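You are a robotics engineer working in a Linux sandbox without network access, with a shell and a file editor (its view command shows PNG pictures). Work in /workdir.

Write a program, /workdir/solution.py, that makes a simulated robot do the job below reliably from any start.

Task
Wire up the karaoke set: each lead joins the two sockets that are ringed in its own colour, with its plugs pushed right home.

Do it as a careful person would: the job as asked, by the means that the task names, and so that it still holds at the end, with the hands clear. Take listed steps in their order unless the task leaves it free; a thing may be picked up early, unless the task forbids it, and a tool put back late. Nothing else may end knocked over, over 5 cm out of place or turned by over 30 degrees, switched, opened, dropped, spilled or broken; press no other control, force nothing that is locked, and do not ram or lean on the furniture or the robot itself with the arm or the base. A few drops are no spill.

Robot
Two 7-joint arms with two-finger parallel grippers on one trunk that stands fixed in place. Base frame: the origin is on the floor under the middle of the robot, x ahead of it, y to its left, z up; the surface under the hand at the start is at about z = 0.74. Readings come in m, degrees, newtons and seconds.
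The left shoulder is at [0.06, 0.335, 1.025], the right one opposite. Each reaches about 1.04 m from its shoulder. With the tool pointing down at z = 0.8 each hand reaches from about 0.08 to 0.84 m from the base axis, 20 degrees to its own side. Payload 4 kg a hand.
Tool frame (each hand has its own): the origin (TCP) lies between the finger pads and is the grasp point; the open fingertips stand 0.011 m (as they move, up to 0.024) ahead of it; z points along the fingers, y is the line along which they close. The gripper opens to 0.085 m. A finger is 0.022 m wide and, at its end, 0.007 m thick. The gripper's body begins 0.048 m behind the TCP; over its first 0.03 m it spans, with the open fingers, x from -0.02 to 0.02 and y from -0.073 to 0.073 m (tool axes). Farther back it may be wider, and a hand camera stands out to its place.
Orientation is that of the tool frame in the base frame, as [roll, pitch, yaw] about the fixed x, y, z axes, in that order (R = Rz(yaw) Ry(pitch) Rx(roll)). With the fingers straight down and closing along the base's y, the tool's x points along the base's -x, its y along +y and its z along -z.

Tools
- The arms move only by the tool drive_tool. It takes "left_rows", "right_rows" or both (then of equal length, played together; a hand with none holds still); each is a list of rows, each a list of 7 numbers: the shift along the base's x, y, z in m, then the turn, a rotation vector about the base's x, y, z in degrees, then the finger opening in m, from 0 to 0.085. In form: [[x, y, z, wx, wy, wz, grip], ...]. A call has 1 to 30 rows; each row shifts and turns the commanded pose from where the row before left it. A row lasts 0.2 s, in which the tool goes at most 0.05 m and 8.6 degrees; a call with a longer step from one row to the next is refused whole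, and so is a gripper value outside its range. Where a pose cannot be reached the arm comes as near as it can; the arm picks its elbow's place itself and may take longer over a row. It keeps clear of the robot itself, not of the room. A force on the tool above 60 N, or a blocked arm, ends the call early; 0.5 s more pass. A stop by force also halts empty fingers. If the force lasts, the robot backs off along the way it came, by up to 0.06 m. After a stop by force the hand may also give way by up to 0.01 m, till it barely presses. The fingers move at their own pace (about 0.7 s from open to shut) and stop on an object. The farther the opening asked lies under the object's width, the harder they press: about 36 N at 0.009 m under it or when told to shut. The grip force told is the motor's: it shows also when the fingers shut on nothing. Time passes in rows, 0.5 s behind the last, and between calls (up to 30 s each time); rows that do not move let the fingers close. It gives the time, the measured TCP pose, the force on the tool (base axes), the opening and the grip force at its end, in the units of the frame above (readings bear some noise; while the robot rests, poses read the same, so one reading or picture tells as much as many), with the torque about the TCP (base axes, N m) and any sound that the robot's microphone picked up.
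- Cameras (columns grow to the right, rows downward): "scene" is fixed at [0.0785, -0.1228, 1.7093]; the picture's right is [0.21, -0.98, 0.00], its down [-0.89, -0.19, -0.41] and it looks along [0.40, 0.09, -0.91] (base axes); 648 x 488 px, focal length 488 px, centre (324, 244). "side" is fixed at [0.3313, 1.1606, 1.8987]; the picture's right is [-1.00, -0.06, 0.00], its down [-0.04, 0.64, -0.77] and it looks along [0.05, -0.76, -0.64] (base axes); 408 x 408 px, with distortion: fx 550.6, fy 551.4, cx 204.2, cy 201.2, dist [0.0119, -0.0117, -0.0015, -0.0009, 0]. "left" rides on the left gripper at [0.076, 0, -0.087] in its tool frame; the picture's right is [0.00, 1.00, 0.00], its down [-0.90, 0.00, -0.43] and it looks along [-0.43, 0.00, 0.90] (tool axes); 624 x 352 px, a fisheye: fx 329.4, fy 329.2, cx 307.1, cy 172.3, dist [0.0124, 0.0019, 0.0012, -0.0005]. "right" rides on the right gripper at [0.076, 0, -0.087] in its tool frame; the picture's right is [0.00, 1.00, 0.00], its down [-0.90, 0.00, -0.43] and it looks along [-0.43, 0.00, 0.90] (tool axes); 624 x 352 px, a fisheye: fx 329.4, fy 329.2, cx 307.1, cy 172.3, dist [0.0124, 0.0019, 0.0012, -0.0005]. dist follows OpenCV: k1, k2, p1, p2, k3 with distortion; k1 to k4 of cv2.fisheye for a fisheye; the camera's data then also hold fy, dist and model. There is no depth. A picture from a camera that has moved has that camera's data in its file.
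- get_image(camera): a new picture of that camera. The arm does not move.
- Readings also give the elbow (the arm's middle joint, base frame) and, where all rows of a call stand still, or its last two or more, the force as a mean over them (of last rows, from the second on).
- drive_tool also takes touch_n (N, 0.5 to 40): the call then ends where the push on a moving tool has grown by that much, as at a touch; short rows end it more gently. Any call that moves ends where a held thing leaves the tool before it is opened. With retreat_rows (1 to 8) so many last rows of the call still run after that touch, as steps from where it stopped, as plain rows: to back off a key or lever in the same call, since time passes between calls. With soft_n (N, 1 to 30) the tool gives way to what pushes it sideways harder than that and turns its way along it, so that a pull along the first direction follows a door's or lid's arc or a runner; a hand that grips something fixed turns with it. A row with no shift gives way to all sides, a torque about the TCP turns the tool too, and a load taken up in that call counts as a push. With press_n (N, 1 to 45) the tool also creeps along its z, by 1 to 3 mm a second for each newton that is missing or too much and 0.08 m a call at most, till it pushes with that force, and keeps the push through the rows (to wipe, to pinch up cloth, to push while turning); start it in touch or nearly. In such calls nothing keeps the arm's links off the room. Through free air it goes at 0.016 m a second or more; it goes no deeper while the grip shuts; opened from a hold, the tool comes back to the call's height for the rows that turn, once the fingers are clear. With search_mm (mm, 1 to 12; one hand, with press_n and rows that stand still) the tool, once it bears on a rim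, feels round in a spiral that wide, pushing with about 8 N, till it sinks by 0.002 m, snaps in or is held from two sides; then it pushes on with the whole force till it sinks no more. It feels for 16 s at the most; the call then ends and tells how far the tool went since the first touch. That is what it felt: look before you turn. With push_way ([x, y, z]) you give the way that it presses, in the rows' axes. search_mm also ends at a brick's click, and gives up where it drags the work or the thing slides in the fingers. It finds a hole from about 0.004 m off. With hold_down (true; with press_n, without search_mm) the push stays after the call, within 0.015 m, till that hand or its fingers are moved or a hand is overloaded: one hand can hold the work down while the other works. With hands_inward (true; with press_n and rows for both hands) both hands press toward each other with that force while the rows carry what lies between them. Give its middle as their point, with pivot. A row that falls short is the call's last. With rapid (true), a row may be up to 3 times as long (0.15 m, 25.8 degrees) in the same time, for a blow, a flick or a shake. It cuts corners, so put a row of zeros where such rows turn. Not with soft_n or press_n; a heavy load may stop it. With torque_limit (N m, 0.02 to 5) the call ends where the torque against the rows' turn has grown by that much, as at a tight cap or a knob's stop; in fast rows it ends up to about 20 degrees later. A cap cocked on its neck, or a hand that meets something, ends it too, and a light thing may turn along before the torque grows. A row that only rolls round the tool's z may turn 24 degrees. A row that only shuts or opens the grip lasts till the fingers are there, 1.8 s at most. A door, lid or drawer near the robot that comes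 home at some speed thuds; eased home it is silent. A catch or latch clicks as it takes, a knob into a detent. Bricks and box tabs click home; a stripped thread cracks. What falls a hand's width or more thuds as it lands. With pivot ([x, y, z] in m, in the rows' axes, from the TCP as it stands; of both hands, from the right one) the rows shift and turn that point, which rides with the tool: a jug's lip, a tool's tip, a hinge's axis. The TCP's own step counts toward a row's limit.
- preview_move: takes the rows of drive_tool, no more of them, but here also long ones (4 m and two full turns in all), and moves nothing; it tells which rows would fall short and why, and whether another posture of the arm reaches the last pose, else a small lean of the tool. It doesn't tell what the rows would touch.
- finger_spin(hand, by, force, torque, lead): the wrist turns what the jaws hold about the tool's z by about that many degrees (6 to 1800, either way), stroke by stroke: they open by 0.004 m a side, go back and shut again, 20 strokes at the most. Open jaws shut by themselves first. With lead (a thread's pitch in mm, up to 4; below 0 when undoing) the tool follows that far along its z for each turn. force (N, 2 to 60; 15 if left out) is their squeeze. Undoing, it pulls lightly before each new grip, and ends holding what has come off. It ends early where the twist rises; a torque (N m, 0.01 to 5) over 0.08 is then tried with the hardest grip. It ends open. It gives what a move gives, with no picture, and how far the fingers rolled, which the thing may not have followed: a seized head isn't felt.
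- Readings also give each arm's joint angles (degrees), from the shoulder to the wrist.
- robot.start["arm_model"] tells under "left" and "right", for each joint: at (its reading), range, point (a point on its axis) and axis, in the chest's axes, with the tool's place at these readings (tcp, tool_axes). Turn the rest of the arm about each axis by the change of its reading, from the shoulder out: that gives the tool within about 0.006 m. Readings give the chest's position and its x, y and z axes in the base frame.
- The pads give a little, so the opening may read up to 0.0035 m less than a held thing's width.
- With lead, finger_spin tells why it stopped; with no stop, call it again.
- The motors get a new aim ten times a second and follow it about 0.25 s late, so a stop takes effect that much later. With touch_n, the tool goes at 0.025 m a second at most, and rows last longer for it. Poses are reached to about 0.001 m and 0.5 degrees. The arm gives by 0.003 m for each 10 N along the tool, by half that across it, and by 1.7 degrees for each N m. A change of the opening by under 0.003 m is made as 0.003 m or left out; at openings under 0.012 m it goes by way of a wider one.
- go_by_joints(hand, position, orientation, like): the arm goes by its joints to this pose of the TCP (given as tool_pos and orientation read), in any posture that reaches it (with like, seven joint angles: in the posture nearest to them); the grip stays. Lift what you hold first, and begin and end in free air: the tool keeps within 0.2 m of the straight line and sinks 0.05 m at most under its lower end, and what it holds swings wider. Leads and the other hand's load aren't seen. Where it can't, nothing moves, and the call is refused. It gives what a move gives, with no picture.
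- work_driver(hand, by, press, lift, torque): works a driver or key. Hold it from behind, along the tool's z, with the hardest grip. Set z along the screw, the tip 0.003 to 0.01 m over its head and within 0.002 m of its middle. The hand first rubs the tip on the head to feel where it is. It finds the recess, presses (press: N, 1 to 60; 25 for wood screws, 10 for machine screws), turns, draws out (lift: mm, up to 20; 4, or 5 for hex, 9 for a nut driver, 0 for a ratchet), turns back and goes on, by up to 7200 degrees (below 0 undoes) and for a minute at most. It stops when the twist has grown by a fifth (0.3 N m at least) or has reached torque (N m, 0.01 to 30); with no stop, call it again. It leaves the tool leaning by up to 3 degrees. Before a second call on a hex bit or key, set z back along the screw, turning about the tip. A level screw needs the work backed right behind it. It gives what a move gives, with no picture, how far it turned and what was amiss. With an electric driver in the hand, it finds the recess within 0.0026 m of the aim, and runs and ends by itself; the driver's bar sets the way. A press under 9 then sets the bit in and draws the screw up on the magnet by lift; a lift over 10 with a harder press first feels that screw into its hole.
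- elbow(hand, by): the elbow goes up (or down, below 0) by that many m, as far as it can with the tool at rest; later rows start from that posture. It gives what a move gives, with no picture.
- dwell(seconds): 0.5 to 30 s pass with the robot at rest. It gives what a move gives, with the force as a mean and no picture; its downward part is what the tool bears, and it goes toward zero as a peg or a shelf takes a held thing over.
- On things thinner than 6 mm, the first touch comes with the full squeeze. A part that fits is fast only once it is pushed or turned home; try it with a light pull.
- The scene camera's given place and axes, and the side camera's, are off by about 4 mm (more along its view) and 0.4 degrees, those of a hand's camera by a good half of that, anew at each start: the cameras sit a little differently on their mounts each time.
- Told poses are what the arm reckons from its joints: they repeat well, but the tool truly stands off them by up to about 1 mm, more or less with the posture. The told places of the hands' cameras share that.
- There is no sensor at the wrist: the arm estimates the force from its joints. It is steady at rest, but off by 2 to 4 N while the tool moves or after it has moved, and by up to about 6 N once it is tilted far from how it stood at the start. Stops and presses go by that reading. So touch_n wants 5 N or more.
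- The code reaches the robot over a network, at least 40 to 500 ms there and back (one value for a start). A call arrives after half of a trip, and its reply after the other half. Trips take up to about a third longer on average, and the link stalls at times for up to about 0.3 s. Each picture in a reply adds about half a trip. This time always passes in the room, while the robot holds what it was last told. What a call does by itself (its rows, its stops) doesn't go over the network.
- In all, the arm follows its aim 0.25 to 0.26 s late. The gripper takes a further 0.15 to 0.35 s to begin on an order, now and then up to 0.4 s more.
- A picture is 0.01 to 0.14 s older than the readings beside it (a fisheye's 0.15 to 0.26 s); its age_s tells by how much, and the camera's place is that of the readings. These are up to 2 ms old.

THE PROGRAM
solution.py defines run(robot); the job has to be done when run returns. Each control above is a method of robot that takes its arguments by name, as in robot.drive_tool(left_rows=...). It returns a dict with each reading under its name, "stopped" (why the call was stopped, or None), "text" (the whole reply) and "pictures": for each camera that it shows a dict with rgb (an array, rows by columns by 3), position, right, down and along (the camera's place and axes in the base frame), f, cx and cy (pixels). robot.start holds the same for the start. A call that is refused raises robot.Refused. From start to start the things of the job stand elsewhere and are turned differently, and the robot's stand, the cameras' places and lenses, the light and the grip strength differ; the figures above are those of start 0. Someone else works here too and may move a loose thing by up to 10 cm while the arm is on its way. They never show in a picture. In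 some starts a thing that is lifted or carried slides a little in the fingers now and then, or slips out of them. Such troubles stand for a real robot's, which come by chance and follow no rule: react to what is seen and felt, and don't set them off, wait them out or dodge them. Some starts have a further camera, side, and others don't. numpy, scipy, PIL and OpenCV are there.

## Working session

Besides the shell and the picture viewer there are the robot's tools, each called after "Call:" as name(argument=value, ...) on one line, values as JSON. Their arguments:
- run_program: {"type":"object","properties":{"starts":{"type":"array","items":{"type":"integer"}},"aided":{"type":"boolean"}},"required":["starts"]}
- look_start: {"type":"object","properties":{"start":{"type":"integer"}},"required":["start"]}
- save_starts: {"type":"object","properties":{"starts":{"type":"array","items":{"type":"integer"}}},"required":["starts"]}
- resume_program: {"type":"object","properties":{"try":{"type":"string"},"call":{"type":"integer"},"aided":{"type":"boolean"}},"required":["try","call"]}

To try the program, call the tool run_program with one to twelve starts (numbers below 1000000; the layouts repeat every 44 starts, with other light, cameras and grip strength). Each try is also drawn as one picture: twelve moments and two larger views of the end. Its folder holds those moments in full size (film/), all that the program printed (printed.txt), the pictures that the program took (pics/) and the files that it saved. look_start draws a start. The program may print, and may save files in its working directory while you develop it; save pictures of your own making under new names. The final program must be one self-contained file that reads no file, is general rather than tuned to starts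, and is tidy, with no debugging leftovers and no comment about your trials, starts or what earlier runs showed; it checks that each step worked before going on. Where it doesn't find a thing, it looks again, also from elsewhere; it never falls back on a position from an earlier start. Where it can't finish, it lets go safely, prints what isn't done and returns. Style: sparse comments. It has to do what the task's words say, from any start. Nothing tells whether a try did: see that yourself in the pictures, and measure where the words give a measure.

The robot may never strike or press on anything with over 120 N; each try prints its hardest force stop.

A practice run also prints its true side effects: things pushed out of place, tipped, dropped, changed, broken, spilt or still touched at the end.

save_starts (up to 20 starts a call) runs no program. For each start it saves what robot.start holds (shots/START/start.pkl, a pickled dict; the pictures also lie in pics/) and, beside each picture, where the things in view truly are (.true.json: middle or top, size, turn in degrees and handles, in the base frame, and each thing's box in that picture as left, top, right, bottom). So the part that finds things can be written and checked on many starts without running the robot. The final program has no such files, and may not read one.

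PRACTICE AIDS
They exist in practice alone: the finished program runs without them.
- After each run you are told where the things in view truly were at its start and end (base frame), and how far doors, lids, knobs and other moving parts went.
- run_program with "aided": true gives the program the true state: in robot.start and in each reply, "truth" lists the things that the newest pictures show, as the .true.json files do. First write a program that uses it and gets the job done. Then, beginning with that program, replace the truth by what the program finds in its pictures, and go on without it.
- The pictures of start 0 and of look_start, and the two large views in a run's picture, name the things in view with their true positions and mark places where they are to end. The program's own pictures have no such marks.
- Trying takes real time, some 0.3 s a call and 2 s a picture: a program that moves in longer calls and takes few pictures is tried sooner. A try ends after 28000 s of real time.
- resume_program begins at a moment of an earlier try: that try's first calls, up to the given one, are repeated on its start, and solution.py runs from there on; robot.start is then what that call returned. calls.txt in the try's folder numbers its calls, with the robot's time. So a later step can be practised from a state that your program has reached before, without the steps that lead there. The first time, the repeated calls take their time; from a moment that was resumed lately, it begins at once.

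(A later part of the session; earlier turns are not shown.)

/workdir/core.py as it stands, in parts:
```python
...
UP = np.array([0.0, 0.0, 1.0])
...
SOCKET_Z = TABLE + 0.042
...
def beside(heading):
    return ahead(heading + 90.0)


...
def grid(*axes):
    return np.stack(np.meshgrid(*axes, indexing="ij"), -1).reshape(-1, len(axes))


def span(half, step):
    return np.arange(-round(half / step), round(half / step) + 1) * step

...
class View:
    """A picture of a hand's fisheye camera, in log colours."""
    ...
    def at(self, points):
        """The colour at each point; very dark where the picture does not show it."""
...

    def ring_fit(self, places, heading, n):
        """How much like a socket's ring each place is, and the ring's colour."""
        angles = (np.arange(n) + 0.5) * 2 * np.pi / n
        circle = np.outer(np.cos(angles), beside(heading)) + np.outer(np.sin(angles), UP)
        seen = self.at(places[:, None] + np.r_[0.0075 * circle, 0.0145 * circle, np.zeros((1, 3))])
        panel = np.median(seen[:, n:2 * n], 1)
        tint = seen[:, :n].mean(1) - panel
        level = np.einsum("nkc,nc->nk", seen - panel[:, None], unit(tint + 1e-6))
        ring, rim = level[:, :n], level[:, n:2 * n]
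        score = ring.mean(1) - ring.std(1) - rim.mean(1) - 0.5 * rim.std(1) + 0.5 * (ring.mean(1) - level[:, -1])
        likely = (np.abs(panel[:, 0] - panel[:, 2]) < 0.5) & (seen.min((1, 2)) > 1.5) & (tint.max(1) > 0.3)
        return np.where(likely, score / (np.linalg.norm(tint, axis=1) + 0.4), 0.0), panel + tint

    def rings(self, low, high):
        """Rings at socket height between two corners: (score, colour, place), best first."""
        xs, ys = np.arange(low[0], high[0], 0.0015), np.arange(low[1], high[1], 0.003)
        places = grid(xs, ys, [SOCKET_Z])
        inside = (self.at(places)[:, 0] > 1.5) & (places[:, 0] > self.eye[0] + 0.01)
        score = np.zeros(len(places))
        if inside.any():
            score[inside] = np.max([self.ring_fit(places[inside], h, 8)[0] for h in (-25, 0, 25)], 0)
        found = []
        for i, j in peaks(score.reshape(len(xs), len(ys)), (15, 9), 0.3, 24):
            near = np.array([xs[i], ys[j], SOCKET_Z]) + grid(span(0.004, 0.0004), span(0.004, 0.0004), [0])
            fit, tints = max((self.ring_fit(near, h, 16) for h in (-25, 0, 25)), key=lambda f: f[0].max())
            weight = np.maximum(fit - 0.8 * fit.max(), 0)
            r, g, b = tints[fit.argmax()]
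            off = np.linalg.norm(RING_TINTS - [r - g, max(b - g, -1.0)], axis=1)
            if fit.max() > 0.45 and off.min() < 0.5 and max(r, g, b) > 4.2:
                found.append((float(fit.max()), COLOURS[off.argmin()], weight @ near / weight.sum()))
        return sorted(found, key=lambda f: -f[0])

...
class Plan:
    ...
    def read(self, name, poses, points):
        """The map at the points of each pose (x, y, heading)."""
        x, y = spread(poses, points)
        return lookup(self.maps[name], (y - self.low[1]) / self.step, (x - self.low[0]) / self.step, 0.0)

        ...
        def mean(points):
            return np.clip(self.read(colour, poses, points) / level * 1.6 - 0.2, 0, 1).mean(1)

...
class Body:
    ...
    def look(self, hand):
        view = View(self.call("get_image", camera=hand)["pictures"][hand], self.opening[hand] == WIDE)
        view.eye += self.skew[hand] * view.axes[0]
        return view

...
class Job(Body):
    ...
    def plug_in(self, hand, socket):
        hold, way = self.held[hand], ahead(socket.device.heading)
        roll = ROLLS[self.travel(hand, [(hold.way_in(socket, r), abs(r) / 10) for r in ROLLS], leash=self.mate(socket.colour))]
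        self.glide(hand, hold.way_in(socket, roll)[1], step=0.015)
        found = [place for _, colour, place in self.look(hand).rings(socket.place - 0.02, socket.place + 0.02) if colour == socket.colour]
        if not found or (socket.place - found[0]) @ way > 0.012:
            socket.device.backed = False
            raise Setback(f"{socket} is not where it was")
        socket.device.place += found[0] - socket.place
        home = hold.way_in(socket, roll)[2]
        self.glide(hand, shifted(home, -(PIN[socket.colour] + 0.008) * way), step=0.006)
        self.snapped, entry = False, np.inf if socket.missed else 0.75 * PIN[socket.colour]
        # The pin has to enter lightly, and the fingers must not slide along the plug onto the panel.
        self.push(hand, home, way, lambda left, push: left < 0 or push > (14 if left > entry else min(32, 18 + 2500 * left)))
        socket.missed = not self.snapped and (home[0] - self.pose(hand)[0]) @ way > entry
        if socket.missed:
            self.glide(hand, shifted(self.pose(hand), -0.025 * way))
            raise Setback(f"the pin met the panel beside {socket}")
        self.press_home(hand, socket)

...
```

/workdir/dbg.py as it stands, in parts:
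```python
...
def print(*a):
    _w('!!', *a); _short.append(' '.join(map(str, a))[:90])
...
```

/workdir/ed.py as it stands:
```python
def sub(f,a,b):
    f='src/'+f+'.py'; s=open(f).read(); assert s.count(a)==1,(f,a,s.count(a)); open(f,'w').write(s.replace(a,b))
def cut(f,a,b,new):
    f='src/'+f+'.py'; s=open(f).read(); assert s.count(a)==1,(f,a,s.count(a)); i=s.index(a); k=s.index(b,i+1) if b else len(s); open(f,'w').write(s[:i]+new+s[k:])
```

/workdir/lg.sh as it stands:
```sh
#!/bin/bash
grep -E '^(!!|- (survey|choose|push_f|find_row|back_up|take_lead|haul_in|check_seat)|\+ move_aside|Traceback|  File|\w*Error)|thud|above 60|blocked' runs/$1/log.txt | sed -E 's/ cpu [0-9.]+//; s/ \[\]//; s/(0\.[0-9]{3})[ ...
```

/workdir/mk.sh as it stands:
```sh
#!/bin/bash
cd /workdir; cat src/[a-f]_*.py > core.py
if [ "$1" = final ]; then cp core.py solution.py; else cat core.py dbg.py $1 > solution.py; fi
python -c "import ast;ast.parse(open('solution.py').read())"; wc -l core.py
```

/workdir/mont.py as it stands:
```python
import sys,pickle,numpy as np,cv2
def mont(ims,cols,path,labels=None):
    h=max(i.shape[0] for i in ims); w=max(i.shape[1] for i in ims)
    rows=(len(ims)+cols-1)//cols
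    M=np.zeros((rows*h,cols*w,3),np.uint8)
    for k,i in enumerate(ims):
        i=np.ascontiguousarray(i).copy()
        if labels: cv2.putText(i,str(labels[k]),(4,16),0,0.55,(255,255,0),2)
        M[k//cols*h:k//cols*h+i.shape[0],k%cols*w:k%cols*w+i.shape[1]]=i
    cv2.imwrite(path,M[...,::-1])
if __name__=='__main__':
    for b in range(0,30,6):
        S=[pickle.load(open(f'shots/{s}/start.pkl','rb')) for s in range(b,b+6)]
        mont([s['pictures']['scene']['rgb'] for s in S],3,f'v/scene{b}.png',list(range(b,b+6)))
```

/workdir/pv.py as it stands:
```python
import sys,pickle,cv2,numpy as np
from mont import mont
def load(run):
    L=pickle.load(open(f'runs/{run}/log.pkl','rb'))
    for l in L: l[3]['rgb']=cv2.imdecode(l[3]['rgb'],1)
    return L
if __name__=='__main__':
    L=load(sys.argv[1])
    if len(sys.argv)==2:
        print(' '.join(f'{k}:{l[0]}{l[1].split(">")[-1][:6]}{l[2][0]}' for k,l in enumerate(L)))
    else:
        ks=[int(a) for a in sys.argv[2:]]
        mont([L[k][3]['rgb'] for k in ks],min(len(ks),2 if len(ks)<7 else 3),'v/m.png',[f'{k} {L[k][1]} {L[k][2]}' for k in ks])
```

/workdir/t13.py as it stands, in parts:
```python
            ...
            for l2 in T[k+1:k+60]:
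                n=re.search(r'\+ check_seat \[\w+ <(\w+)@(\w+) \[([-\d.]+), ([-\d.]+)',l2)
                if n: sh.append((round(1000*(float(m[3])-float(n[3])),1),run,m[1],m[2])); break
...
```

```bash
cd /workdir && ./lg.sh 027_start2 150; echo; ./lg.sh 027_start36 130; grep -n -B12 'not where it was' runs/027_start2/log.txt | cut -c1-200
```

```text
- find_row None ('[<screen [.533, .179] h34.5> <player [.560, .003] h.6> <speaker [.561, -.191] h.1> <microphone [.560, -.336] h-1.1>]', 'wall', np.fl
- back_up None [<screen [.561, .247] h.0>]  
- back_up None [<microphone [.562, -.343] h.0>]  
- survey [<y[.423, .043] h-96 s.80> <y[.476, .036] h-88 s.73> <w[.349, .046] h-75 s.83> <w[.281, .045] h-108 s.82> <red[.349, -.081] h75 s.76> <red[.2
- choose None  
- choose [right 35 <b@microphone [.562, -.343]> 12]  
- check_seat -.002 [<b@microphone [.559, -.346]>]  
- survey [<y[.423, .042] h-96 s.74> <y[.476, .036] h-88 s.73> <w[.349, .046] h-75 s.83> <w[.281, .045] h-109 s.81> <red[.349, -.083] h76 s.75> <red[.2
- choose None  
+ move_aside [<b[.480, -.203] h71 s.68>]
- take_lead right  
- survey [<y[.423, .042] h-95 s.74> <y[.476, .036] h-88 s.74> <w[.349, .046] h-75 s.83> <w[.280, .045] h-109 s.81> <red[.349, -.083] h75 s.76> <red[.2
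- choose [right 35 <b@speaker [.562, -.245]> 36]  
- check_seat -.000 [<b@speaker [.559, -.246]>]  
- survey [<y[.423, .042] h-95 s.75> <y[.475, .036] h-88 s.74> <w[.349, .046] h-75 s.83> <w[.280, .045] h-109 s.81> <red[.349, -.083] h75 s.77> <red[.2
- choose [left 45 <red@speaker [.559, -.192]> 0]  
- check_seat .000 [<red@speaker [.560, -.196]>]  
- push_from_behind True [<red@speaker [.560, -.196]>]  
- check_seat .000 [<red@speaker [.560, -.196]>]  
- survey [<y[.422, .039] h-95 s.74> <y[.475, .033] h-88 s.72> <w[.348, .043] h-76 s.83> <w[.280, .042] h-108 s.81> <red[.348, -.076] h110 s.81>]  
- choose [right 35 <red@player [.561, -.051]> 12]  
- check_seat .000 [<red@player [.559, -.053]>]  
- push_from_behind True [<red@player [.559, -.053]>]  
- check_seat -.000 [<red@player [.559, -.053]>]  
- survey [<y[.423, .041] h-97 s.79> <y[.476, .033] h-87 s.71> <w[.349, .042] h-75 s.87> <w[.280, .042] h-108 s.79>]  
- choose [left 35 <w@player [.559, .002]> 0]  
- check_seat -.000 [<w@player [.560, .001]>]  
- survey [<y[.475, .033] h-88 s.77> <w[.410, -.074] h-113 s.86>]  
- choose [left 45 <w@speaker [.560, -.142]> 0]  
- check_seat .000 [<w@speaker [.562, -.143]>]  
- survey [<y[.474, .033] h-88 s.73> <y[.423, .040] h-96 s.79>]  
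- choose [left 35 <y@screen [.561, .217]> 0]  
!! the y socket of the screen is not where it was
- back_up None [<screen [.562, .244] h.0>]  
- survey [<y[.388, .075] h-89 s.74> <y[.433, .092] h-52 s.73>]  
- choose [left 25 <y@screen [.562, .214]> 0]  
- check_seat -.001 [<y@screen [.560, .213]>]  
- survey [<y[.389, .082] h-100 s.81>]  
- choose [left 35 <y@player [.560, .056]> 0]  
- check_seat -.001 [<y@player [.560, .055]>]  

- find_row None ('[<screen [.584, .199] h4.3> <player [.609, .003] h.4> <speaker [.573, -.193] h1.4> <microphone [.602, -.337] h-1
- back_up None [<speaker [.609, -.192] h.0>]  
- back_up None [<screen [.609, .203] h.0>]  
- back_up None [<microphone [.609, -.373] h.0>]  
- survey [<y[.507, .108] h-62 s.80> <y[.532, .155] h-59 s.77> <w[.390, -.022] h-105 s.80> <w[.334, -.010] h-107 s.79> <red[.390, -
- choose None  
- choose [right 35 <b@microphone [.609, -.373]> 0]  
- check_seat .000 [<b@microphone [.610, -.376]>]  
- survey [<y[.507, .108] h-62 s.81> <y[.532, .155] h-59 s.76> <w[.334, -.010] h-106 s.80> <w[.390, -.022] h-105 s.79> <red[.391, -
- choose [right 25 <b@speaker [.609, -.246]> 24]  
- check_seat -.000 [<b@speaker [.610, -.246]>]  
- survey [<y[.507, .108] h-62 s.79> <y[.532, .155] h-59 s.77> <w[.334, -.010] h-106 s.80> <w[.390, -.022] h-105 s.80> <red[.391, -
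- choose [left 35 <red@player [.609, -.051]> 0]  
- check_seat .000 [<red@player [.609, -.054]>]  
- survey [<y[.507, .106] h-62 s.79> <y[.532, .154] h-59 s.77> <w[.390, -.024] h-105 s.81> <w[.335, -.011] h-106 s.78> <red[.517, -
- choose None  
+ move_aside [<red[.517, -.010] h79 s.77>]
- take_lead left  
- survey [<y[.507, .106] h-62 s.79> <y[.532, .154] h-60 s.77> <w[.335, -.011] h-106 s.79> <w[.390, -.024] h-105 s.79> <red[.444, .
- choose [right 45 <red@speaker [.610, -.192]> 0]  
- check_seat .001 [<red@speaker [.610, -.195]>]  
- survey [<y[.507, .106] h-62 s.79> <y[.532, .154] h-60 s.77> <w[.335, -.012] h-106 s.79> <w[.390, -.024] h-105 s.78>]  
- choose [left 45 <w@player [.609, .000]> 0]  
- check_seat .001 [<w@player [.609, -.000]>]  
- survey [<y[.532, .154] h-59 s.77> <y[.507, .107] h-59 s.77> <w[.383, -.038] h-140 s.82>]  
- choose [left 45 <w@speaker [.610, -.141]> 0]  
- check_seat .001 [<w@speaker [.610, -.142]>]  
- survey [<y[.532, .154] h-60 s.78> <y[.507, .107] h-56 s.79>]  
- choose [left 45 <y@screen [.609, .173]> 0]  
- check_seat .000 [<y@screen [.610, .171]>]  
- survey [<y[.515, .102] h-36 s.80>]  
- choose [right 52 <y@player [.609, .054]> 0]  
!! the right arm finds no free way
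- survey [<y[.515, .102] h-36 s.81>]  
- choose [right 52 <y@player [.609, .054]> 0]  
!! the right arm finds no free way
- survey [<y[.515, .103] h-36 s.80>]  
+ move_aside [<y[.515, .103] h-36 s.80>]
- take_lead right  
- survey [<y[.474, .062] h-43 s.76>]  
- choose [right 45 <y@player [.609, .054]> 0]  
- check_seat .001 [<y@player [.610, .054]>]  
396-- find_again <yellow [0.4756, 0.0314] h-88 s0.90> [] cpu 0.3  
397-275 pick l dr t 489.0 [0.4513, 0.0873, 0.8508] [180.0, -34.9, -88.4] F [-0.3, 2.0, -0.7] g 0.0249 0.1   
398-276 pick l dr t 490.1 [0.475, 0.0572, 0.7805] [179.9, -34.9, -88.4] F [-1.2, 1.1, 0.5] g 0.0249 0.1   
399-277 pick l dr t 491.3 [0.4749, 0.0572, 0.7672] [-179.8, -35.3, -88.5] F [-1.3, 1.8, 0.0] g 0.0249 0.0   
400-278 pick l dr t 493.0 [0.475, 0.0573, 0.7672] [-179.8, -35.3, -88.5] F [-1.5, 2.1, 0.1] g 0.0128 34.7   
401-279 pick PIC 50 left
402-280 pick l dr t 494.5 [0.4746, 0.0573, 0.8376] [-179.8, -35.2, -88.5] F [-1.5, 0.6, -1.6] g 0.0128 34.8   
403-- pick None [<yellow@screen [0.5611, 0.2173]>] cpu 0.5  {'left': 0.003403157255616272, 'right': 0.002328476017000607}
404-+ plug_in [left <yellow@screen [0.5611, 0.2173]>]
405-281 plug_in l dr t 498.1 [0.5055, 0.2182, 0.8375] [180.0, -35.4, 0.2] F [-0.4, 3.2, 0.9] g 0.0128 35.7   
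406-282 plug_in l dr t 499.3 [0.5032, 0.2175, 0.8022] [180.0, -35.4, -0.4] F [0.9, 3.7, 1.2] g 0.0128 34.3   
407-283 plug_in PIC 51 left
408:!! the yellow socket of the screen is not where it was
```

```bash
cd /workdir && python pv.py 027_start2 51 && cp v/m.png v/a.png && cat > t17.py <<'E'
from off import *
import pv
L=pv.load('027_start2')
v=View(L[51][3],False); print(v.eye)
p=np.array([0.5611,0.2173,SOCKET_Z])
print(v.rings(p-0.02,p+0.02)); print(v.rings(p-0.04,p+0.04))
v=View(L[51][3],True); print(v.rings(p-0.02,p+0.02))
E
python t17.py
```

```text
[0.515 0.218 0.917]
[]
[(1.0446182633252152, 'yellow', array([0.56 , 0.218, 0.782]))]
[]
```

View /workdir/v/a.png

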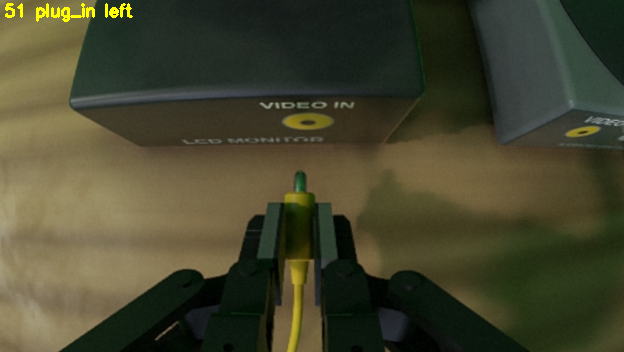

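```bash
cd /workdir && cat > t17.py <<'E'
from off import *
import pv
L=pv.load('027_start2')
v=View(L[51][3],False)
p=np.array([0.56,0.218,SOCKET_Z])
g=grid(span(0.002,0.0005),span(0.003,0.001),[0])
for n in (8,16): print(np.max([v.ring_fit(p+g,h,n)[0] for h in (-25,0,25)],0).reshape(9,7).round(2))
angles = (np.arange(16) + 0.5) * 2 * np.pi / 16
circle = np.outer(np.cos(angles), beside(0)) + np.outer(np.sin(angles), UP)
print(np.median(v.at(p+0.0145*circle),0), v.at(p+0.0075*circle).mean(0))
# panel tint over all pre-insertion pictures
import re
out=[]
for f in sorted(glob.glob('runs/02[3467]_*/log.txt')):
    run=f.split('/')[1]
    try: L=pv.load(run)
    except Exception: continue
    T=open(f).read().split('\n'); k0=None
    for l in T:
        m=re.search(r'^\d+ plug_in PIC (\d+)',l)
        if m: k0=int(m[1])
        n=re.search(r'\+ check_seat \[\w+ <(\w+)@(\w+) \[([-\d.]+), ([-\d.]+)',l)
        if n and k0 is not None:
            v=View(L[k0][3],False); p=np.array([float(n[3]),float(n[4]),SOCKET_Z]); pan=np.median(v.at(p+0.0145*circle),0)
            e=p-v.eye
            out.append((round(float(pan[0]-pan[2]),2),round(float(v.ring_fit(p[None],0,16)[0][0]),2),round(np.degrees(np.arctan2(-e[2],e[0]))),run,k0,n[1],n[2])); k0=None
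out.sort()
for o in out[:4]+out[-10:]: print(*o)
print(sorted(o[1] for o in out)[:10])
E
python t17.py
```

```text
[[ 0.    0.    0.    0.    0.    0.    0.  ]
 [ 0.    0.    0.    0.    0.    0.    0.  ]
 [ 0.    0.    0.    0.    0.   -0.64  0.  ]
 [ 0.07  0.27  0.36  0.37  0.23 -0.06  0.  ]
 [ 0.62  0.8   0.9   0.92  0.83  0.5   0.02]
 [ 0.    0.    0.06  0.    0.    0.86  0.36]
 [ 0.    0.    0.    0.    0.    0.83  0.39]
 [ 0.    0.    0.79  0.79  0.73  0.55  0.16]
 [ 0.08  0.29  0.39  0.37  0.25  0.    0.  ]]
[[ 0.    0.    0.    0.    0.    0.    0.  ]
 [ 0.    0.    0.    0.    0.    0.    0.  ]
 [ 0.    0.    0.    0.    0.    0.    0.  ]
 [ 0.03  0.27  0.37  0.38  0.22  0.   -0.45]
 [ 0.    0.8   0.89  0.91  0.82  0.53  0.04]
 [ 0.    0.    0.    1.04  0.    0.86  0.35]
 [ 0.    0.    0.    0.    0.    0.82  0.39]
 [ 0.58  0.74  0.8   0.82  0.73  0.55  0.12]
 [ 0.03  0.24  0.34  0.36  0.29  0.03 -0.44]]
[4.165 4.071 3.681] [4.844 4.751 3.756]
-0.21 0.72 62 023_start10 36 red player
-0.13 1.26 58 024_start59 38 white player
-0.11 1.09 63 023_start14 38 white player
-0.11 1.16 57 023_start14 18 blue speaker
0.41 1.11 64 023_start22 53 yellow screen
0.41 1.18 63 023_start29 43 white speaker
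0.41 1.19 68 026_start32 100 white speaker
0.41 1.26 64 024_start67 44 white speaker
0.45 1.15 65 023_start29 49 yellow screen
0.45 1.15 69 027_start32 43 white speaker
0.46 1.24 64 023_start22 47 white speaker
0.48 1.0 64 024_start62 34 red speaker
0.49 1.19 64 024_start68 51 yellow screen
0.5 0.57 71 027_start2 57 yellow screen
[-0.22, 0.28, 0.29, 0.33, 0.39, 0.4, 0.44, 0.5, 0.57, 0.57]
```

```bash
cd /workdir && cat > e10.py <<'E'
from ed import *
sub('c_see','''    def ring_fit(self, places, heading, n):
        """How much like a socket's ring each place is, and the ring's colour."""''','''    def ring_fit(self, places, heading, n, sheen):
        """How much like a socket's ring each place is, and the ring's colour; the panel may be tinted by sheen."""''')
sub('c_see','(np.abs(panel[:, 0] - panel[:, 2]) < 0.5)','(np.abs(panel[:, 0] - panel[:, 2]) < sheen)')
sub('c_see','def rings(self, low, high):','def rings(self, low, high, sheen=0.5):')
sub('c_see','self.ring_fit(places[inside], h, 8)','self.ring_fit(places[inside], h, 8, sheen)')
sub('c_see','self.ring_fit(near, h, 16)','self.ring_fit(near, h, 16, sheen)')
sub('f_job','''        found = [place for _, colour, place in self.look(hand).rings(socket.place - 0.02, socket.place + 0.02) if colour == socket.colour]
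''','''        rings = self.look(hand).rings(socket.place - 0.02, socket.place + 0.02, sheen=1.0)
        found = [place for _, colour, place in rings if colour == socket.colour]
''')
E
python e10.py; ./mk.sh; cat > t18.py <<'E'
from off import *
import pv,re
out=[]
for f in sorted(glob.glob('runs/02[3467]_*/log.txt')):
    run=f.split('/')[1]
    try: L=pv.load(run)
    except Exception: continue
    for l in open(f):
        n=re.search(r'\+ plug_in \[\w+ <(\w+)@(\w+) \[([-\d.]+), ([-\d.]+)',l)
        if n: c=n[1]; p=np.array([float(n[3]),float(n[4]),SOCKET_Z])
        m=re.search(r'^\d+ plug_in PIC (\d+)',l)
        if m:
            v=View(L[int(m[1])][3],False)
            a,b=([r for r in v.rings(p-0.02,p+0.02,s) if r[1]==c] for s in (0.5,1.0))
            if len(b)!=1 or not a or np.abs(a[0][2]-b[0][2]).max()>0.0003: print(run,m[1],c,[(round(r[0],2),r[2]) for r in a],[(round(r[0],2),r[2]) for r in b])
            if b: out.append(b[0][0])
print(len(out),np.sort(out)[:10])
E
python t18.py
```

```text
1343 core.py
026_start32 18 blue [] []
026_start32 23 blue [] []
026_start32 28 blue [] []
026_start32 33 blue [] []
026_start32 38 blue [] []
026_start32 43 blue [] []
026_start32 48 blue [] []
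026_start32 53 blue [] []
026_start32 58 blue [] []
026_start32 63 blue [] []
026_start32 68 blue [] []
026_start32 130 blue [] []
027_start2 51 yellow [] [(1.06, array([0.561, 0.218, 0.782]))]
201 [0.693 0.704 0.717 0.736 0.738 0.741 0.763 0.768 0.771 0.809]
```

Call:
run_program(starts=[45,47,48,49,50,51,52,53,54,55,56,57])

```text
start 45: the program ran to its end; ended at 1127 s after 525 calls; force stops 0; side effects: none; picture: runs/028_start45/film.png
truly, at the start (base frame, m): yellow lead middle [0.405, 0.154, 0.747]; yellow plug middle [0.455, 0.024, 0.746], turned 33.0 degrees; yellow plug middle [0.501, 0.054, 0.746], turned 33.0 degrees; white lead middle [0.387, 0.244, 0.743]; white plug middle [0.336, 0.113, 0.746], turned -10.0 degrees; white plug middle [0.39, 0.104, 0.746], turned -10.0 degrees; red lead middle [0.328, -0.213, 0.743]; red plug middle [0.281, -0.081, 0.746], turned 8.0 degrees; red plug middle [0.336, -0.073, 0.746], turned 8.0 degrees; blue lead middle [0.484, -0.273, 0.743]; blue plug middle [0.406, -0.144, 0.747], turned 21.0 degrees; blue plug middle [0.457, -0.124, 0.747], turned 21.0 degrees; powered speaker middle [0.635, -0.195, 0.865], turned -90.0 degrees; desk microphone middle [0.635, -0.338, 0.876], turned -90.0 degrees; small screen middle [0.617, 0.202, 0.853], turned -87.0 degrees; disc player middle [0.635, 0.0, 0.777], turned -90.0 degrees
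truly, at the end (base frame, m): yellow lead middle [0.448, 0.084, 0.772]; yellow plug middle [0.546, 0.064, 0.782], turned -90.0 degrees; yellow plug middle [0.547, 0.171, 0.782], turned 91.0 degrees; white lead middle [0.44, -0.017, 0.763]; white plug middle [0.546, 0.01, 0.782], turned 89.0 degrees; white plug middle [0.546, -0.141, 0.782], turned 88.0 degrees; red lead middle [0.43, -0.123, 0.761]; red plug middle [0.546, -0.046, 0.781], turned -88.0 degrees; red plug middle [0.546, -0.193, 0.782], turned -92.0 degrees; blue lead middle [0.422, -0.306, 0.759]; blue plug middle [0.556, -0.338, 0.782], turned -90.0 degrees; blue plug middle [0.557, -0.246, 0.782], turned -90.0 degrees; powered speaker middle [0.636, -0.194, 0.865], turned -90.0 degrees; desk microphone middle [0.636, -0.338, 0.876], turned -90.0 degrees
behind True | the yellow socket of the player is not where it was | behind False | the plug missed the yellow socket of the player | the plug missed the yellow socket of the player cpu 49

start 47: the program ran to its end; ended at 817 s after 389 calls; force stops 0; side effects: none; picture: runs/028_start47/film.png
truly, at the start (base frame, m): yellow lead middle [0.418, 0.111, 0.743]; yellow plug middle [0.471, -0.019, 0.746], turned 33.0 degrees; yellow plug middle [0.517, 0.011, 0.746], turned 33.0 degrees; white lead middle [0.372, 0.282, 0.743]; white plug middle [0.383, 0.142, 0.747], turned 16.0 degrees; white plug middle [0.437, 0.157, 0.746], turned 16.0 degrees; red lead middle [0.424, -0.368, 0.743]; red plug middle [0.383, -0.234, 0.746], turned 6.0 degrees; red plug middle [0.437, -0.228, 0.746], turned 6.0 degrees; blue lead middle [0.544, -0.253, 0.743]; blue plug middle [0.529, -0.104, 0.747], turned -5.0 degrees; blue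 plug middle [0.584, -0.108, 0.747], turned -5.0 degrees; powered speaker middle [0.685, -0.195, 0.865], turned -90.0 degrees; desk microphone middle [0.685, -0.338, 0.876], turned -90.0 degrees; small screen middle [0.654, 0.201, 0.853], turned -83.0 degrees; disc player middle [0.685, 0.0, 0.777], turned -90.0 degrees
truly, at the end (base frame, m): yellow lead middle [0.475, 0.124, 0.758]; yellow plug middle [0.595, 0.171, 0.783], turned 90.0 degrees; yellow plug middle [0.597, 0.055, 0.781], turned 89.0 degrees; white lead middle [0.464, -0.063, 0.758]; white plug middle [0.595, -0.143, 0.781], turned 90.0 degrees; white plug middle [0.597, 0.0, 0.782], turned 90.0 degrees; red lead middle [0.475, -0.13, 0.759]; red plug middle [0.596, -0.195, 0.782], turned -91.0 degrees; red plug middle [0.597, -0.055, 0.782], turned -89.0 degrees; blue lead middle [0.47, -0.287, 0.759]; blue plug middle [0.607, -0.338, 0.782], turned -90.0 degrees; blue plug middle [0.607, -0.247, 0.782], turned -90.0 degrees; powered speaker middle [0.686, -0.195, 0.865], turned -90.0 degrees; small screen middle [0.686, 0.201, 0.853], turned -90.0 degrees; desk microphone middle [0.686, -0.338, 0.876], turned -90.0 degrees
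 cpu 34

start 48: the program ran to its end; ended at 645 s after 331 calls; force stops 0; side effects: none; picture: runs/028_start48/film.png
truly, at the start (base frame, m): yellow lead middle [0.467, 0.074, 0.743]; yellow plug middle [0.49, -0.065, 0.746], turned 21.0 degrees; yellow plug middle [0.542, -0.045, 0.746], turned 21.0 degrees; white lead middle [0.337, 0.071, 0.743]; white plug middle [0.355, -0.068, 0.746], turned 19.0 degrees; white plug middle [0.408, -0.05, 0.746], turned 19.0 degrees; red lead middle [0.378, -0.366, 0.743]; red plug middle [0.332, -0.243, 0.746], turned 2.0 degrees; red plug middle [0.382, -0.219, 0.746], turned 8.0 degrees; blue lead middle [0.429, -0.333, 0.744]; blue plug middle [0.486, -0.193, 0.747], turned -32.0 degrees; blue plug middle [0.532, -0.226, 0.747], turned -30.0 degrees; powered speaker middle [0.667, -0.244, 0.865], turned -91.0 degrees; desk microphone middle [0.646, -0.409, 0.876], turned -109.0 degrees; small screen middle [0.663, 0.144, 0.853], turned -89.0 degrees; disc player middle [0.685, -0.05, 0.777], turned -90.0 degrees
truly, at the end (base frame, m): yellow lead middle [0.47, 0.069, 0.76]; yellow plug middle [0.596, 0.114, 0.782], turned 90.0 degrees; yellow plug middle [0.597, 0.006, 0.782], turned 89.0 degrees; white lead middle [0.475, -0.12, 0.761]; white plug middle [0.596, -0.049, 0.782], turned 91.0 degrees; white plug middle [0.595, -0.192, 0.782], turned 90.0 degrees; red lead middle [0.469, -0.205, 0.759]; red plug middle [0.595, -0.104, 0.781], turned -89.0 degrees; red plug middle [0.595, -0.244, 0.783], turned -90.0 degrees; blue lead middle [0.467, -0.33, 0.76]; blue plug middle [0.606, -0.296, 0.782], turned -90.0 degrees; blue plug middle [0.607, -0.417, 0.782], turned -90.0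 degrees; powered speaker middle [0.686, -0.244, 0.865], turned -90.0 degrees; small screen middle [0.686, 0.144, 0.853], turned -90.0 degrees; desk microphone middle [0.686, -0.417, 0.876], turned -90.0 degrees
 cpu 27

start 49: the program ran to its end; ended at 693 s after 380 calls; force stops 0; side effects: none; picture: runs/028_start49/film.png
truly, at the start (base frame, m): yellow lead middle [0.617, 0.16, 0.743]; yellow plug middle [0.584, 0.023, 0.746], turned -2.0 degrees; yellow plug middle [0.639, 0.021, 0.746], turned -2.0 degrees; white lead middle [0.457, 0.124, 0.743]; white plug middle [0.476, -0.015, 0.746], turned 19.0 degrees; white plug middle [0.528, 0.003, 0.746], turned 19.0 degrees; red lead middle [0.506, -0.354, 0.743]; red plug middle [0.528, -0.215, 0.746], turned -20.0 degrees; red plug middle [0.579, -0.234, 0.747], turned -20.0 degrees; blue lead middle [0.581, -0.224, 0.743]; blue plug middle [0.525, -0.082, 0.747], turned 5.0 degrees; blue plug middle [0.579, -0.077, 0.747], turned 5.0 degrees; small screen middle [0.784, 0.2, 0.853], turned -89.0 degrees; powered speaker middle [0.785, -0.195, 0.865], turned -90.0 degrees; disc player middle [0.785, 0.0, 0.777], turned -90.0 degrees; desk microphone middle [0.77, -0.365, 0.876], turned -104.0 degrees
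truly, at the end (base frame, m): yellow lead middle [0.562, 0.119, 0.758]; yellow plug middle [0.697, 0.056, 0.781], turned 89.0 degrees; yellow plug middle [0.695, 0.171, 0.782], turned 90.0 degrees; white lead middle [0.563, -0.067, 0.759]; white plug middle [0.696, -0.143, 0.781], turned 90.0 degrees; white plug middle [0.696, 0.001, 0.782], turned 90.0 degrees; red lead middle [0.573, -0.163, 0.758]; red plug middle [0.696, -0.055, 0.782], turned -90.0 degrees; red plug middle [0.696, -0.195, 0.781], turned -89.0 degrees; blue lead middle [0.565, -0.295, 0.758]; blue plug middle [0.707, -0.247, 0.782], turned -90.0 degrees; blue plug middle [0.706, -0.376, 0.782], turned -90.0 degrees; powered speaker middle [0.786, -0.195, 0.865], turned -90.0 degrees; small screen middle [0.786, 0.2, 0.853], turned -90.0 degrees; desk microphone middle [0.786, -0.375, 0.876], turned -90.0 degrees
behind True cpu 30

start 50: the program ran to its end; ended at 644 s after 376 calls; force stops 0; side effects: none; picture: runs/028_start50/film.png
truly, at the start (base frame, m): yellow lead middle [0.535, 0.162, 0.743]; yellow plug middle [0.502, 0.025, 0.746], turned -2.0 degrees; yellow plug middle [0.557, 0.023, 0.746], turned -2.0 degrees; white lead middle [0.368, 0.157, 0.743]; white plug middle [0.382, 0.018, 0.746], turned 17.0 degrees; white plug middle [0.434, 0.034, 0.746], turned 17.0 degrees; red lead middle [0.316, -0.26, 0.741]; red plug middle [0.354, -0.125, 0.746], turned -27.0 degrees; red plug middle [0.403, -0.15, 0.746], turned -27.0 degrees; blue lead middle [0.533, -0.288, 0.743]; blue plug middle [0.52, -0.138, 0.747], turned -5.0 degrees; blue plug middle [0.574, -0.144, 0.747], turned -5.0 degrees; powered speaker middle [0.685, -0.195, 0.865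], turned -90.0 degrees; desk microphone middle [0.677, -0.361, 0.876], turned -105.0 degrees; small screen middle [0.664, 0.2, 0.853], turned -85.0 degrees; disc player middle [0.685, 0.0, 0.777], turned -90.0 degrees
truly, at the end (base frame, m): yellow lead middle [0.434, 0.296, 0.744]; yellow plug middle [0.442, 0.164, 0.746], turned 8.0 degrees; yellow plug middle [0.429, 0.155, 0.746], turned 5.0 degrees; white lead middle [0.464, -0.067, 0.759]; white plug middle [0.597, -0.143, 0.781], turned 90.0 degrees; white plug middle [0.596, 0.0, 0.782], turned 90.0 degrees; red lead middle [0.474, -0.127, 0.759]; red plug middle [0.595, -0.195, 0.781], turned -91.0 degrees; red plug middle [0.596, -0.055, 0.782], turned -91.0 degrees; blue lead middle [0.475, -0.319, 0.759]; blue plug middle [0.606, -0.374, 0.782], turned -90.0 degrees; blue plug middle [0.607, -0.247, 0.782], turned -90.0 degrees; powered speaker middle [0.686, -0.195, 0.865], turned -90.0 degrees; small screen middle [0.686, 0.199, 0.853], turned -90.0 degrees; desk microphone middle [0.686, -0.374, 0.876], turned -90.0 degrees
behind True | behind True | no loose yellow plug is in sight | no loose yellow plug is in sight | no loose yellow plug is in sight | no loose yellow plug is in sight | no loose yellow plug is in sight | no loose yellow plug is in sight | no loose yellow plug is in sight | no loose yellow plug is in sight | no loose yellow plug is in sight | no loose yellow plug is in sight | no loose yellow plug is in sight | no loose yellow plug is in sight | no loose yellow plug is in sight | no loose yellow plug is in sight | no loose yellow plug is in sight | no loose yellow plug is in sight | no loose yellow plug is in sight | no loose yellow plug is in sight | the yellow plug is not where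 it was | Not  cpu 45

start 51: the program ran to its end; ended at 895 s after 479 calls; force stops 0; side effects: none; picture: runs/028_start51/film.png
truly, at the start (base frame, m): yellow lead middle [0.579, 0.198, 0.743]; yellow plug middle [0.54, 0.062, 0.746], turned -6.0 degrees; yellow plug middle [0.596, 0.059, 0.746], turned -2.0 degrees; white lead middle [0.479, 0.187, 0.743]; white plug middle [0.395, 0.071, 0.746], turned -28.0 degrees; white plug middle [0.447, 0.052, 0.746], turned -21.0 degrees; red lead middle [0.514, -0.148, 0.743]; red plug middle [0.532, -0.009, 0.746], turned -19.0 degrees; red plug middle [0.584, -0.026, 0.746], turned -19.0 degrees; blue lead middle [0.581, -0.292, 0.743]; blue plug middle [0.563, -0.148, 0.747], turned 6.0 degrees; blue plug middle [0.618, -0.143, 0.747], turned 6.0 degrees; small screen middle [0.731, 0.2, 0.853], turned -87.0 degrees; powered speaker middle [0.735, -0.195, 0.865], turned -90.0 degrees; disc player middle [0.735, 0.0, 0.777], turned -90.0 degrees; desk microphone middle [0.681, -0.362, 0.876], turned -112.0 degrees
truly, at the end (base frame, m): yellow lead middle [0.521, 0.12, 0.761]; yellow plug middle [0.647, 0.171, 0.782], turned 90.0 degrees; yellow plug middle [0.646, 0.055, 0.783], turned 90.0 degrees; white lead middle [0.524, -0.07, 0.761]; white plug middle [0.646, 0.0, 0.782], turned 91.0 degrees; white plug middle [0.646, -0.142, 0.782], turned 90.0 degrees; red lead middle [0.514, -0.128, 0.758]; red plug middle [0.646, -0.055, 0.782], turned -90.0 degrees; red plug middle [0.646, -0.195, 0.782], turned -90.0 degrees; blue lead middle [0.527, -0.323, 0.758]; blue plug middle [0.657, -0.371, 0.782], turned -91.0 degrees; blue plug middle [0.657, -0.247, 0.782], turned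 -90.0 degrees; powered speaker middle [0.736, -0.195, 0.865], turned -90.0 degrees; small screen middle [0.736, 0.201, 0.853], turned -90.0 degrees; desk microphone middle [0.736, -0.372, 0.876], turned -90.0 degrees
a cable lies across the pin of the blue plug | a cable lies across the pin of the blue plug | a cable lies across the pin of the blue plug | a cable lies across the pin of the blue plug | a cable lies across the pin of the blue plug | a cable lies across the pin of the blue plug | behind True | behind True | behind True cpu 44

start 52: the program ran to its end; ended at 525 s after 287 calls; force stops 0; side effects: none; picture: runs/028_start52/film.png
truly, at the start (base frame, m): yellow lead middle [0.581, 0.143, 0.743]; yellow plug middle [0.589, 0.002, 0.746], turned 15.0 degrees; yellow plug middle [0.643, 0.016, 0.746], turned 15.0 degrees; white lead middle [0.466, 0.116, 0.743]; white plug middle [0.483, -0.024, 0.746], turned 18.0 degrees; white plug middle [0.535, -0.006, 0.746], turned 18.0 degrees; red lead middle [0.447, -0.349, 0.743]; red plug middle [0.441, -0.208, 0.746], turned -9.0 degrees; red plug middle [0.495, -0.217, 0.746], turned -9.0 degrees; blue lead middle [0.635, -0.398, 0.743]; blue plug middle [0.61, -0.261, 0.747], turned 16.0 degrees; blue plug middle [0.663, -0.246, 0.747], turned 16.0 degrees; powered speaker middle [0.785, -0.245, 0.865], turned -90.0 degrees; desk microphone middle [0.737, -0.406, 0.876], turned -110.0 degrees
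truly, at the end (base frame, m): yellow lead middle [0.561, 0.062, 0.759]; yellow plug middle [0.697, 0.006, 0.782], turned 90.0 degrees; yellow plug middle [0.696, 0.109, 0.782], turned 90.0 degrees; white lead middle [0.564, -0.117, 0.758]; white plug middle [0.696, -0.192, 0.781], turned 91.0 degrees; white plug middle [0.697, -0.05, 0.782], turned 90.0 degrees; red lead middle [0.575, -0.179, 0.758]; red plug middle [0.696, -0.244, 0.781], turned -91.0 degrees; red plug middle [0.696, -0.105, 0.781], turned -89.0 degrees; blue lead middle [0.575, -0.368, 0.757]; blue plug middle [0.707, -0.412, 0.782], turned -90.0 degrees; blue plug middle [0.707, -0.296, 0.782], turned -90.0 degrees; powered speaker middle [0.786, -0.244, 0.865], turned -90.0 degrees; desk microphone middle [0.786, -0.413, 0.876], turned -90.0 degrees
 cpu 22

start 53: the program ran to its end; ended at 577 s after 339 calls; force stops 0; side effects: none; picture: runs/028_start53/film.png
truly, at the start (base frame, m): yellow lead middle [0.547, 0.227, 0.743]; yellow plug middle [0.54, 0.086, 0.746], turned 9.0 degrees; yellow plug middle [0.594, 0.094, 0.746], turned 9.0 degrees; white lead middle [0.364, 0.233, 0.739]; white plug middle [0.387, 0.094, 0.746], turned 22.0 degrees; white plug middle [0.438, 0.114, 0.746], turned 22.0 degrees; red lead middle [0.474, -0.136, 0.743]; red plug middle [0.493, 0.003, 0.746], turned -19.0 degrees; red plug middle [0.545, -0.015, 0.746], turned -19.0 degrees; blue lead middle [0.523, -0.347, 0.743]; blue plug middle [0.528, -0.197, 0.747], turned -12.0 degrees; blue plug middle [0.581, -0.208, 0.747], turned -12.0 degrees; powered speaker middle [0.735, -0.195, 0.865], turned -90.0 degrees; small screen middle [0.735, 0.19, 0.853], turned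 -90.0 degrees; desk microphone middle [0.706, -0.341, 0.876], turned -94.0 degrees; disc player middle [0.735, 0.0, 0.777], turned -90.0 degrees
truly, at the end (base frame, m): yellow lead middle [0.511, 0.113, 0.76]; yellow plug middle [0.646, 0.056, 0.782], turned 90.0 degrees; yellow plug middle [0.646, 0.159, 0.782], turned 90.0 degrees; white lead middle [0.525, -0.067, 0.76]; white plug middle [0.646, 0.001, 0.781], turned 92.0 degrees; white plug middle [0.647, -0.142, 0.782], turned 89.0 degrees; red lead middle [0.514, -0.128, 0.758]; red plug middle [0.647, -0.054, 0.782], turned -90.0 degrees; red plug middle [0.647, -0.194, 0.782], turned -90.0 degrees; blue lead middle [0.52, -0.305, 0.759]; blue plug middle [0.657, -0.34, 0.782], turned -90.0 degrees; blue plug middle [0.656, -0.247, 0.782], turned -90.0 degrees; powered speaker middle [0.736, -0.194, 0.865], turned -90.0 degrees; small screen middle [0.736, 0.19, 0.853], turned -90.0 degrees; desk microphone middle [0.736, -0.34, 0.876], turned -90.0 degrees
behind True | behind True cpu 26

start 54: the program ran to its end; ended at 698 s after 378 calls; force stops 0; side effects: none; picture: runs/028_start54/film.png
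truly, at the start (base frame, m): yellow lead middle [0.631, 0.108, 0.743]; yellow plug middle [0.571, -0.016, 0.746], turned -17.0 degrees; yellow plug middle [0.624, -0.032, 0.746], turned -17.0 degrees; white lead middle [0.602, 0.207, 0.743]; white plug middle [0.539, 0.082, 0.746], turned -15.0 degrees; white plug middle [0.592, 0.067, 0.746], turned -15.0 degrees; red lead middle [0.555, -0.331, 0.743]; red plug middle [0.454, -0.233, 0.746], turned 35.0 degrees; red plug middle [0.5, -0.202, 0.746], turned 35.0 degrees; blue lead middle [0.623, -0.427, 0.744]; blue plug middle [0.607, -0.277, 0.748], turned -3.0 degrees; blue plug middle [0.662, -0.281, 0.747], turned -5.0 degrees; small screen middle [0.766, 0.147, 0.853], turned -90.0 degrees; disc player middle [0.785, -0.05, 0.777], turned -90.0 degrees; powered speaker middle [0.785, -0.245, 0.865], turned -90.0 degrees; desk microphone middle [0.765, -0.406, 0.876], turned -101.0 degrees
truly, at the end (base frame, m): yellow lead middle [0.563, 0.063, 0.758]; yellow plug middle [0.697, 0.004, 0.782], turned 90.0 degrees; yellow plug middle [0.697, 0.116, 0.782], turned 90.0 degrees; white lead middle [0.576, -0.118, 0.759]; white plug middle [0.696, -0.051, 0.782], turned 91.0 degrees; white plug middle [0.697, -0.193, 0.782], turned 90.0 degrees; red lead middle [0.575, -0.179, 0.758]; red plug middle [0.697, -0.245, 0.781], turned -91.0 degrees; red plug middle [0.696, -0.106, 0.781], turned -89.0 degrees; blue lead middle [0.581, -0.382, 0.758]; blue plug middle [0.707, -0.297, 0.782], turned -90.0 degrees; blue plug middle [0.706, -0.41, 0.782], turned -90.0 degrees; powered speaker middle [0.786, -0.245, 0.865], turned -90.0 degrees; desk microphone middle [0.786, -0.41, 0.876], turned -90.0 degrees
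the fingers came down on something | behind True cpu 33

start 55: the program ran to its end; ended at 598 s after 330 calls; force stops 0; side effects: none; picture: runs/028_start55/film.png
truly, at the start (base frame, m): yellow lead middle [0.552, 0.255, 0.743]; yellow plug middle [0.504, 0.122, 0.746], turned -9.0 degrees; yellow plug middle [0.558, 0.114, 0.746], turned -9.0 degrees; white lead middle [0.462, 0.17, 0.743]; white plug middle [0.437, 0.037, 0.746], turned -7.0 degrees; white plug middle [0.492, 0.03, 0.746], turned -7.0 degrees; red lead middle [0.486, -0.193, 0.743]; red plug middle [0.392, -0.088, 0.746], turned 30.0 degrees; red plug middle [0.44, -0.06, 0.746], turned 30.0 degrees; blue lead middle [0.611, -0.29, 0.772]; blue plug middle [0.573, -0.154, 0.747], turned 4.0 degrees; blue plug middle [0.629, -0.15, 0.747], turned 4.0 degrees; powered speaker middle [0.731, -0.197, 0.865], turned -89.0 degrees; small screen middle [0.735, 0.19, 0.853], turned -90.0 degrees; disc player middle [0.735, 0.0, 0.777], turned -90.0 degrees; desk microphone middle [0.703, -0.345, 0.876], turned -88.0 degrees
truly, at the end (base frame, m): yellow lead middle [0.511, 0.114, 0.759]; yellow plug middle [0.646, 0.053, 0.782], turned 90.0 degrees; yellow plug middle [0.646, 0.159, 0.782], turned 90.0 degrees; white lead middle [0.513, -0.079, 0.759]; white plug middle [0.646, -0.145, 0.781], turned 91.0 degrees; white plug middle [0.646, -0.002, 0.782], turned 91.0 degrees; red lead middle [0.525, -0.132, 0.758]; red plug middle [0.647, -0.197, 0.781], turned -90.0 degrees; red plug middle [0.646, -0.057, 0.782], turned -89.0 degrees; blue lead middle [0.53, -0.318, 0.761]; blue plug middle [0.657, -0.344, 0.782], turned -90.0 degrees; blue plug middle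 [0.657, -0.249, 0.782], turned -89.0 degrees; powered speaker middle [0.736, -0.197, 0.865], turned -90.0 degrees; small screen middle [0.735, 0.189, 0.853], turned -89.0 degrees; desk microphone middle [0.736, -0.344, 0.876], turned -90.0 degrees
behind True cpu 27

start 56: the program ran to its end; ended at 832 s after 459 calls; force stops 0; side effects: none; picture: runs/028_start56/film.png
truly, at the start (base frame, m): yellow lead middle [0.472, 0.185, 0.743]; yellow plug middle [0.521, 0.054, 0.747], turned 32.0 degrees; yellow plug middle [0.568, 0.081, 0.747], turned 29.0 degrees; white lead middle [0.517, 0.124, 0.743]; white plug middle [0.497, -0.014, 0.746], turned 3.0 degrees; white plug middle [0.552, -0.013, 0.746], turned 2.0 degrees; red lead middle [0.569, -0.354, 0.743]; red plug middle [0.482, -0.243, 0.746], turned 27.0 degrees; red plug middle [0.531, -0.219, 0.746], turned 27.0 degrees; blue lead middle [0.606, -0.276, 0.744]; blue plug middle [0.571, -0.14, 0.747], turned 17.0 degrees; blue plug middle [0.624, -0.125, 0.747], turned 17.0 degrees; small screen middle [0.735, 0.19, 0.853], turned -90.0 degrees; powered speaker middle [0.735, -0.195, 0.865], turned -90.0 degrees; disc player middle [0.735, 0.0, 0.777], turned -90.0 degrees; desk microphone middle [0.711, -0.354, 0.876], turned -103.0 degrees
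truly, at the end (base frame, m): yellow lead middle [0.52, 0.122, 0.762]; yellow plug middle [0.646, 0.163, 0.782], turned 89.0 degrees; yellow plug middle [0.645, 0.065, 0.782], turned 90.0 degrees; white lead middle [0.523, -0.002, 0.758]; white plug middle [0.642, -0.112, 0.782], turned 78.0 degrees; white plug middle [0.645, 0.01, 0.781], turned 88.0 degrees; red lead middle [0.506, -0.097, 0.757]; red plug middle [0.646, -0.045, 0.781], turned -90.0 degrees; red plug middle [0.633, -0.164, 0.781], turned -100.0 degrees; blue lead middle [0.521, -0.298, 0.758]; blue plug middle [0.656, -0.358, 0.782], turned -90.0 degrees; blue plug middle [0.634, -0.217, 0.782], turned -99.0 degrees; powered speaker middle [0.721, -0.179, 0.865], turned -100.0 degrees; small screen middle [0.735, 0.192, 0.853], turned -91.0 degrees; desk microphone middle [0.736, -0.358, 0.876], turned -90.0 degrees
behind True | behind True | the yellow socket of the player is not where it was cpu 37

start 57: the program ran to its end; ended at 610 s after 352 calls; force stops 0; side effects: none; picture: runs/028_start57/film.png
truly, at the start (base frame, m): yellow lead middle [0.485, 0.202, 0.743]; yellow plug middle [0.449, 0.066, 0.746], turned -4.0 degrees; yellow plug middle [0.504, 0.062, 0.746], turned -4.0 degrees; white lead middle [0.337, 0.133, 0.743]; white plug middle [0.336, -0.008, 0.746], turned 11.0 degrees; white plug middle [0.39, 0.002, 0.746], turned 11.0 degrees; red lead middle [0.383, -0.239, 0.743]; red plug middle [0.331, -0.109, 0.746], turned 10.0 degrees; red plug middle [0.385, -0.099, 0.746], turned 10.0 degrees; blue lead middle [0.489, -0.215, 0.743]; blue plug middle [0.433, -0.075, 0.747], turned 11.0 degrees; blue plug middle [0.487, -0.064, 0.747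], turned 11.0 degrees; small screen middle [0.677, 0.147, 0.853], turned -90.0 degrees; disc player middle [0.685, -0.05, 0.777], turned -90.0 degrees; powered speaker middle [0.678, -0.247, 0.865], turned -90.0 degrees
truly, at the end (base frame, m): yellow lead middle [0.462, 0.068, 0.76]; yellow plug middle [0.596, 0.005, 0.782], turned 90.0 degrees; yellow plug middle [0.597, 0.118, 0.782], turned 90.0 degrees; white lead middle [0.475, -0.119, 0.76]; white plug middle [0.596, -0.05, 0.782], turned 90.0 degrees; white plug middle [0.596, -0.195, 0.781], turned 89.0 degrees; red lead middle [0.475, -0.18, 0.759]; red plug middle [0.595, -0.247, 0.782], turned -90.0 degrees; red plug middle [0.597, -0.105, 0.782], turned -90.0 degrees; blue lead middle [0.463, -0.376, 0.759]; blue plug middle [0.606, -0.299, 0.782], turned -90.0 degrees; blue plug middle [0.606, -0.446, 0.782], turned -90.0 degrees; powered speaker middle [0.686, -0.247, 0.865], turned -90.0 degrees; small screen middle [0.686, 0.147, 0.853], turned -90.0 degrees; desk microphone middle [0.686, -0.446, 0.876], turned -90.0 degrees
behind True | behind True cpu 28
```

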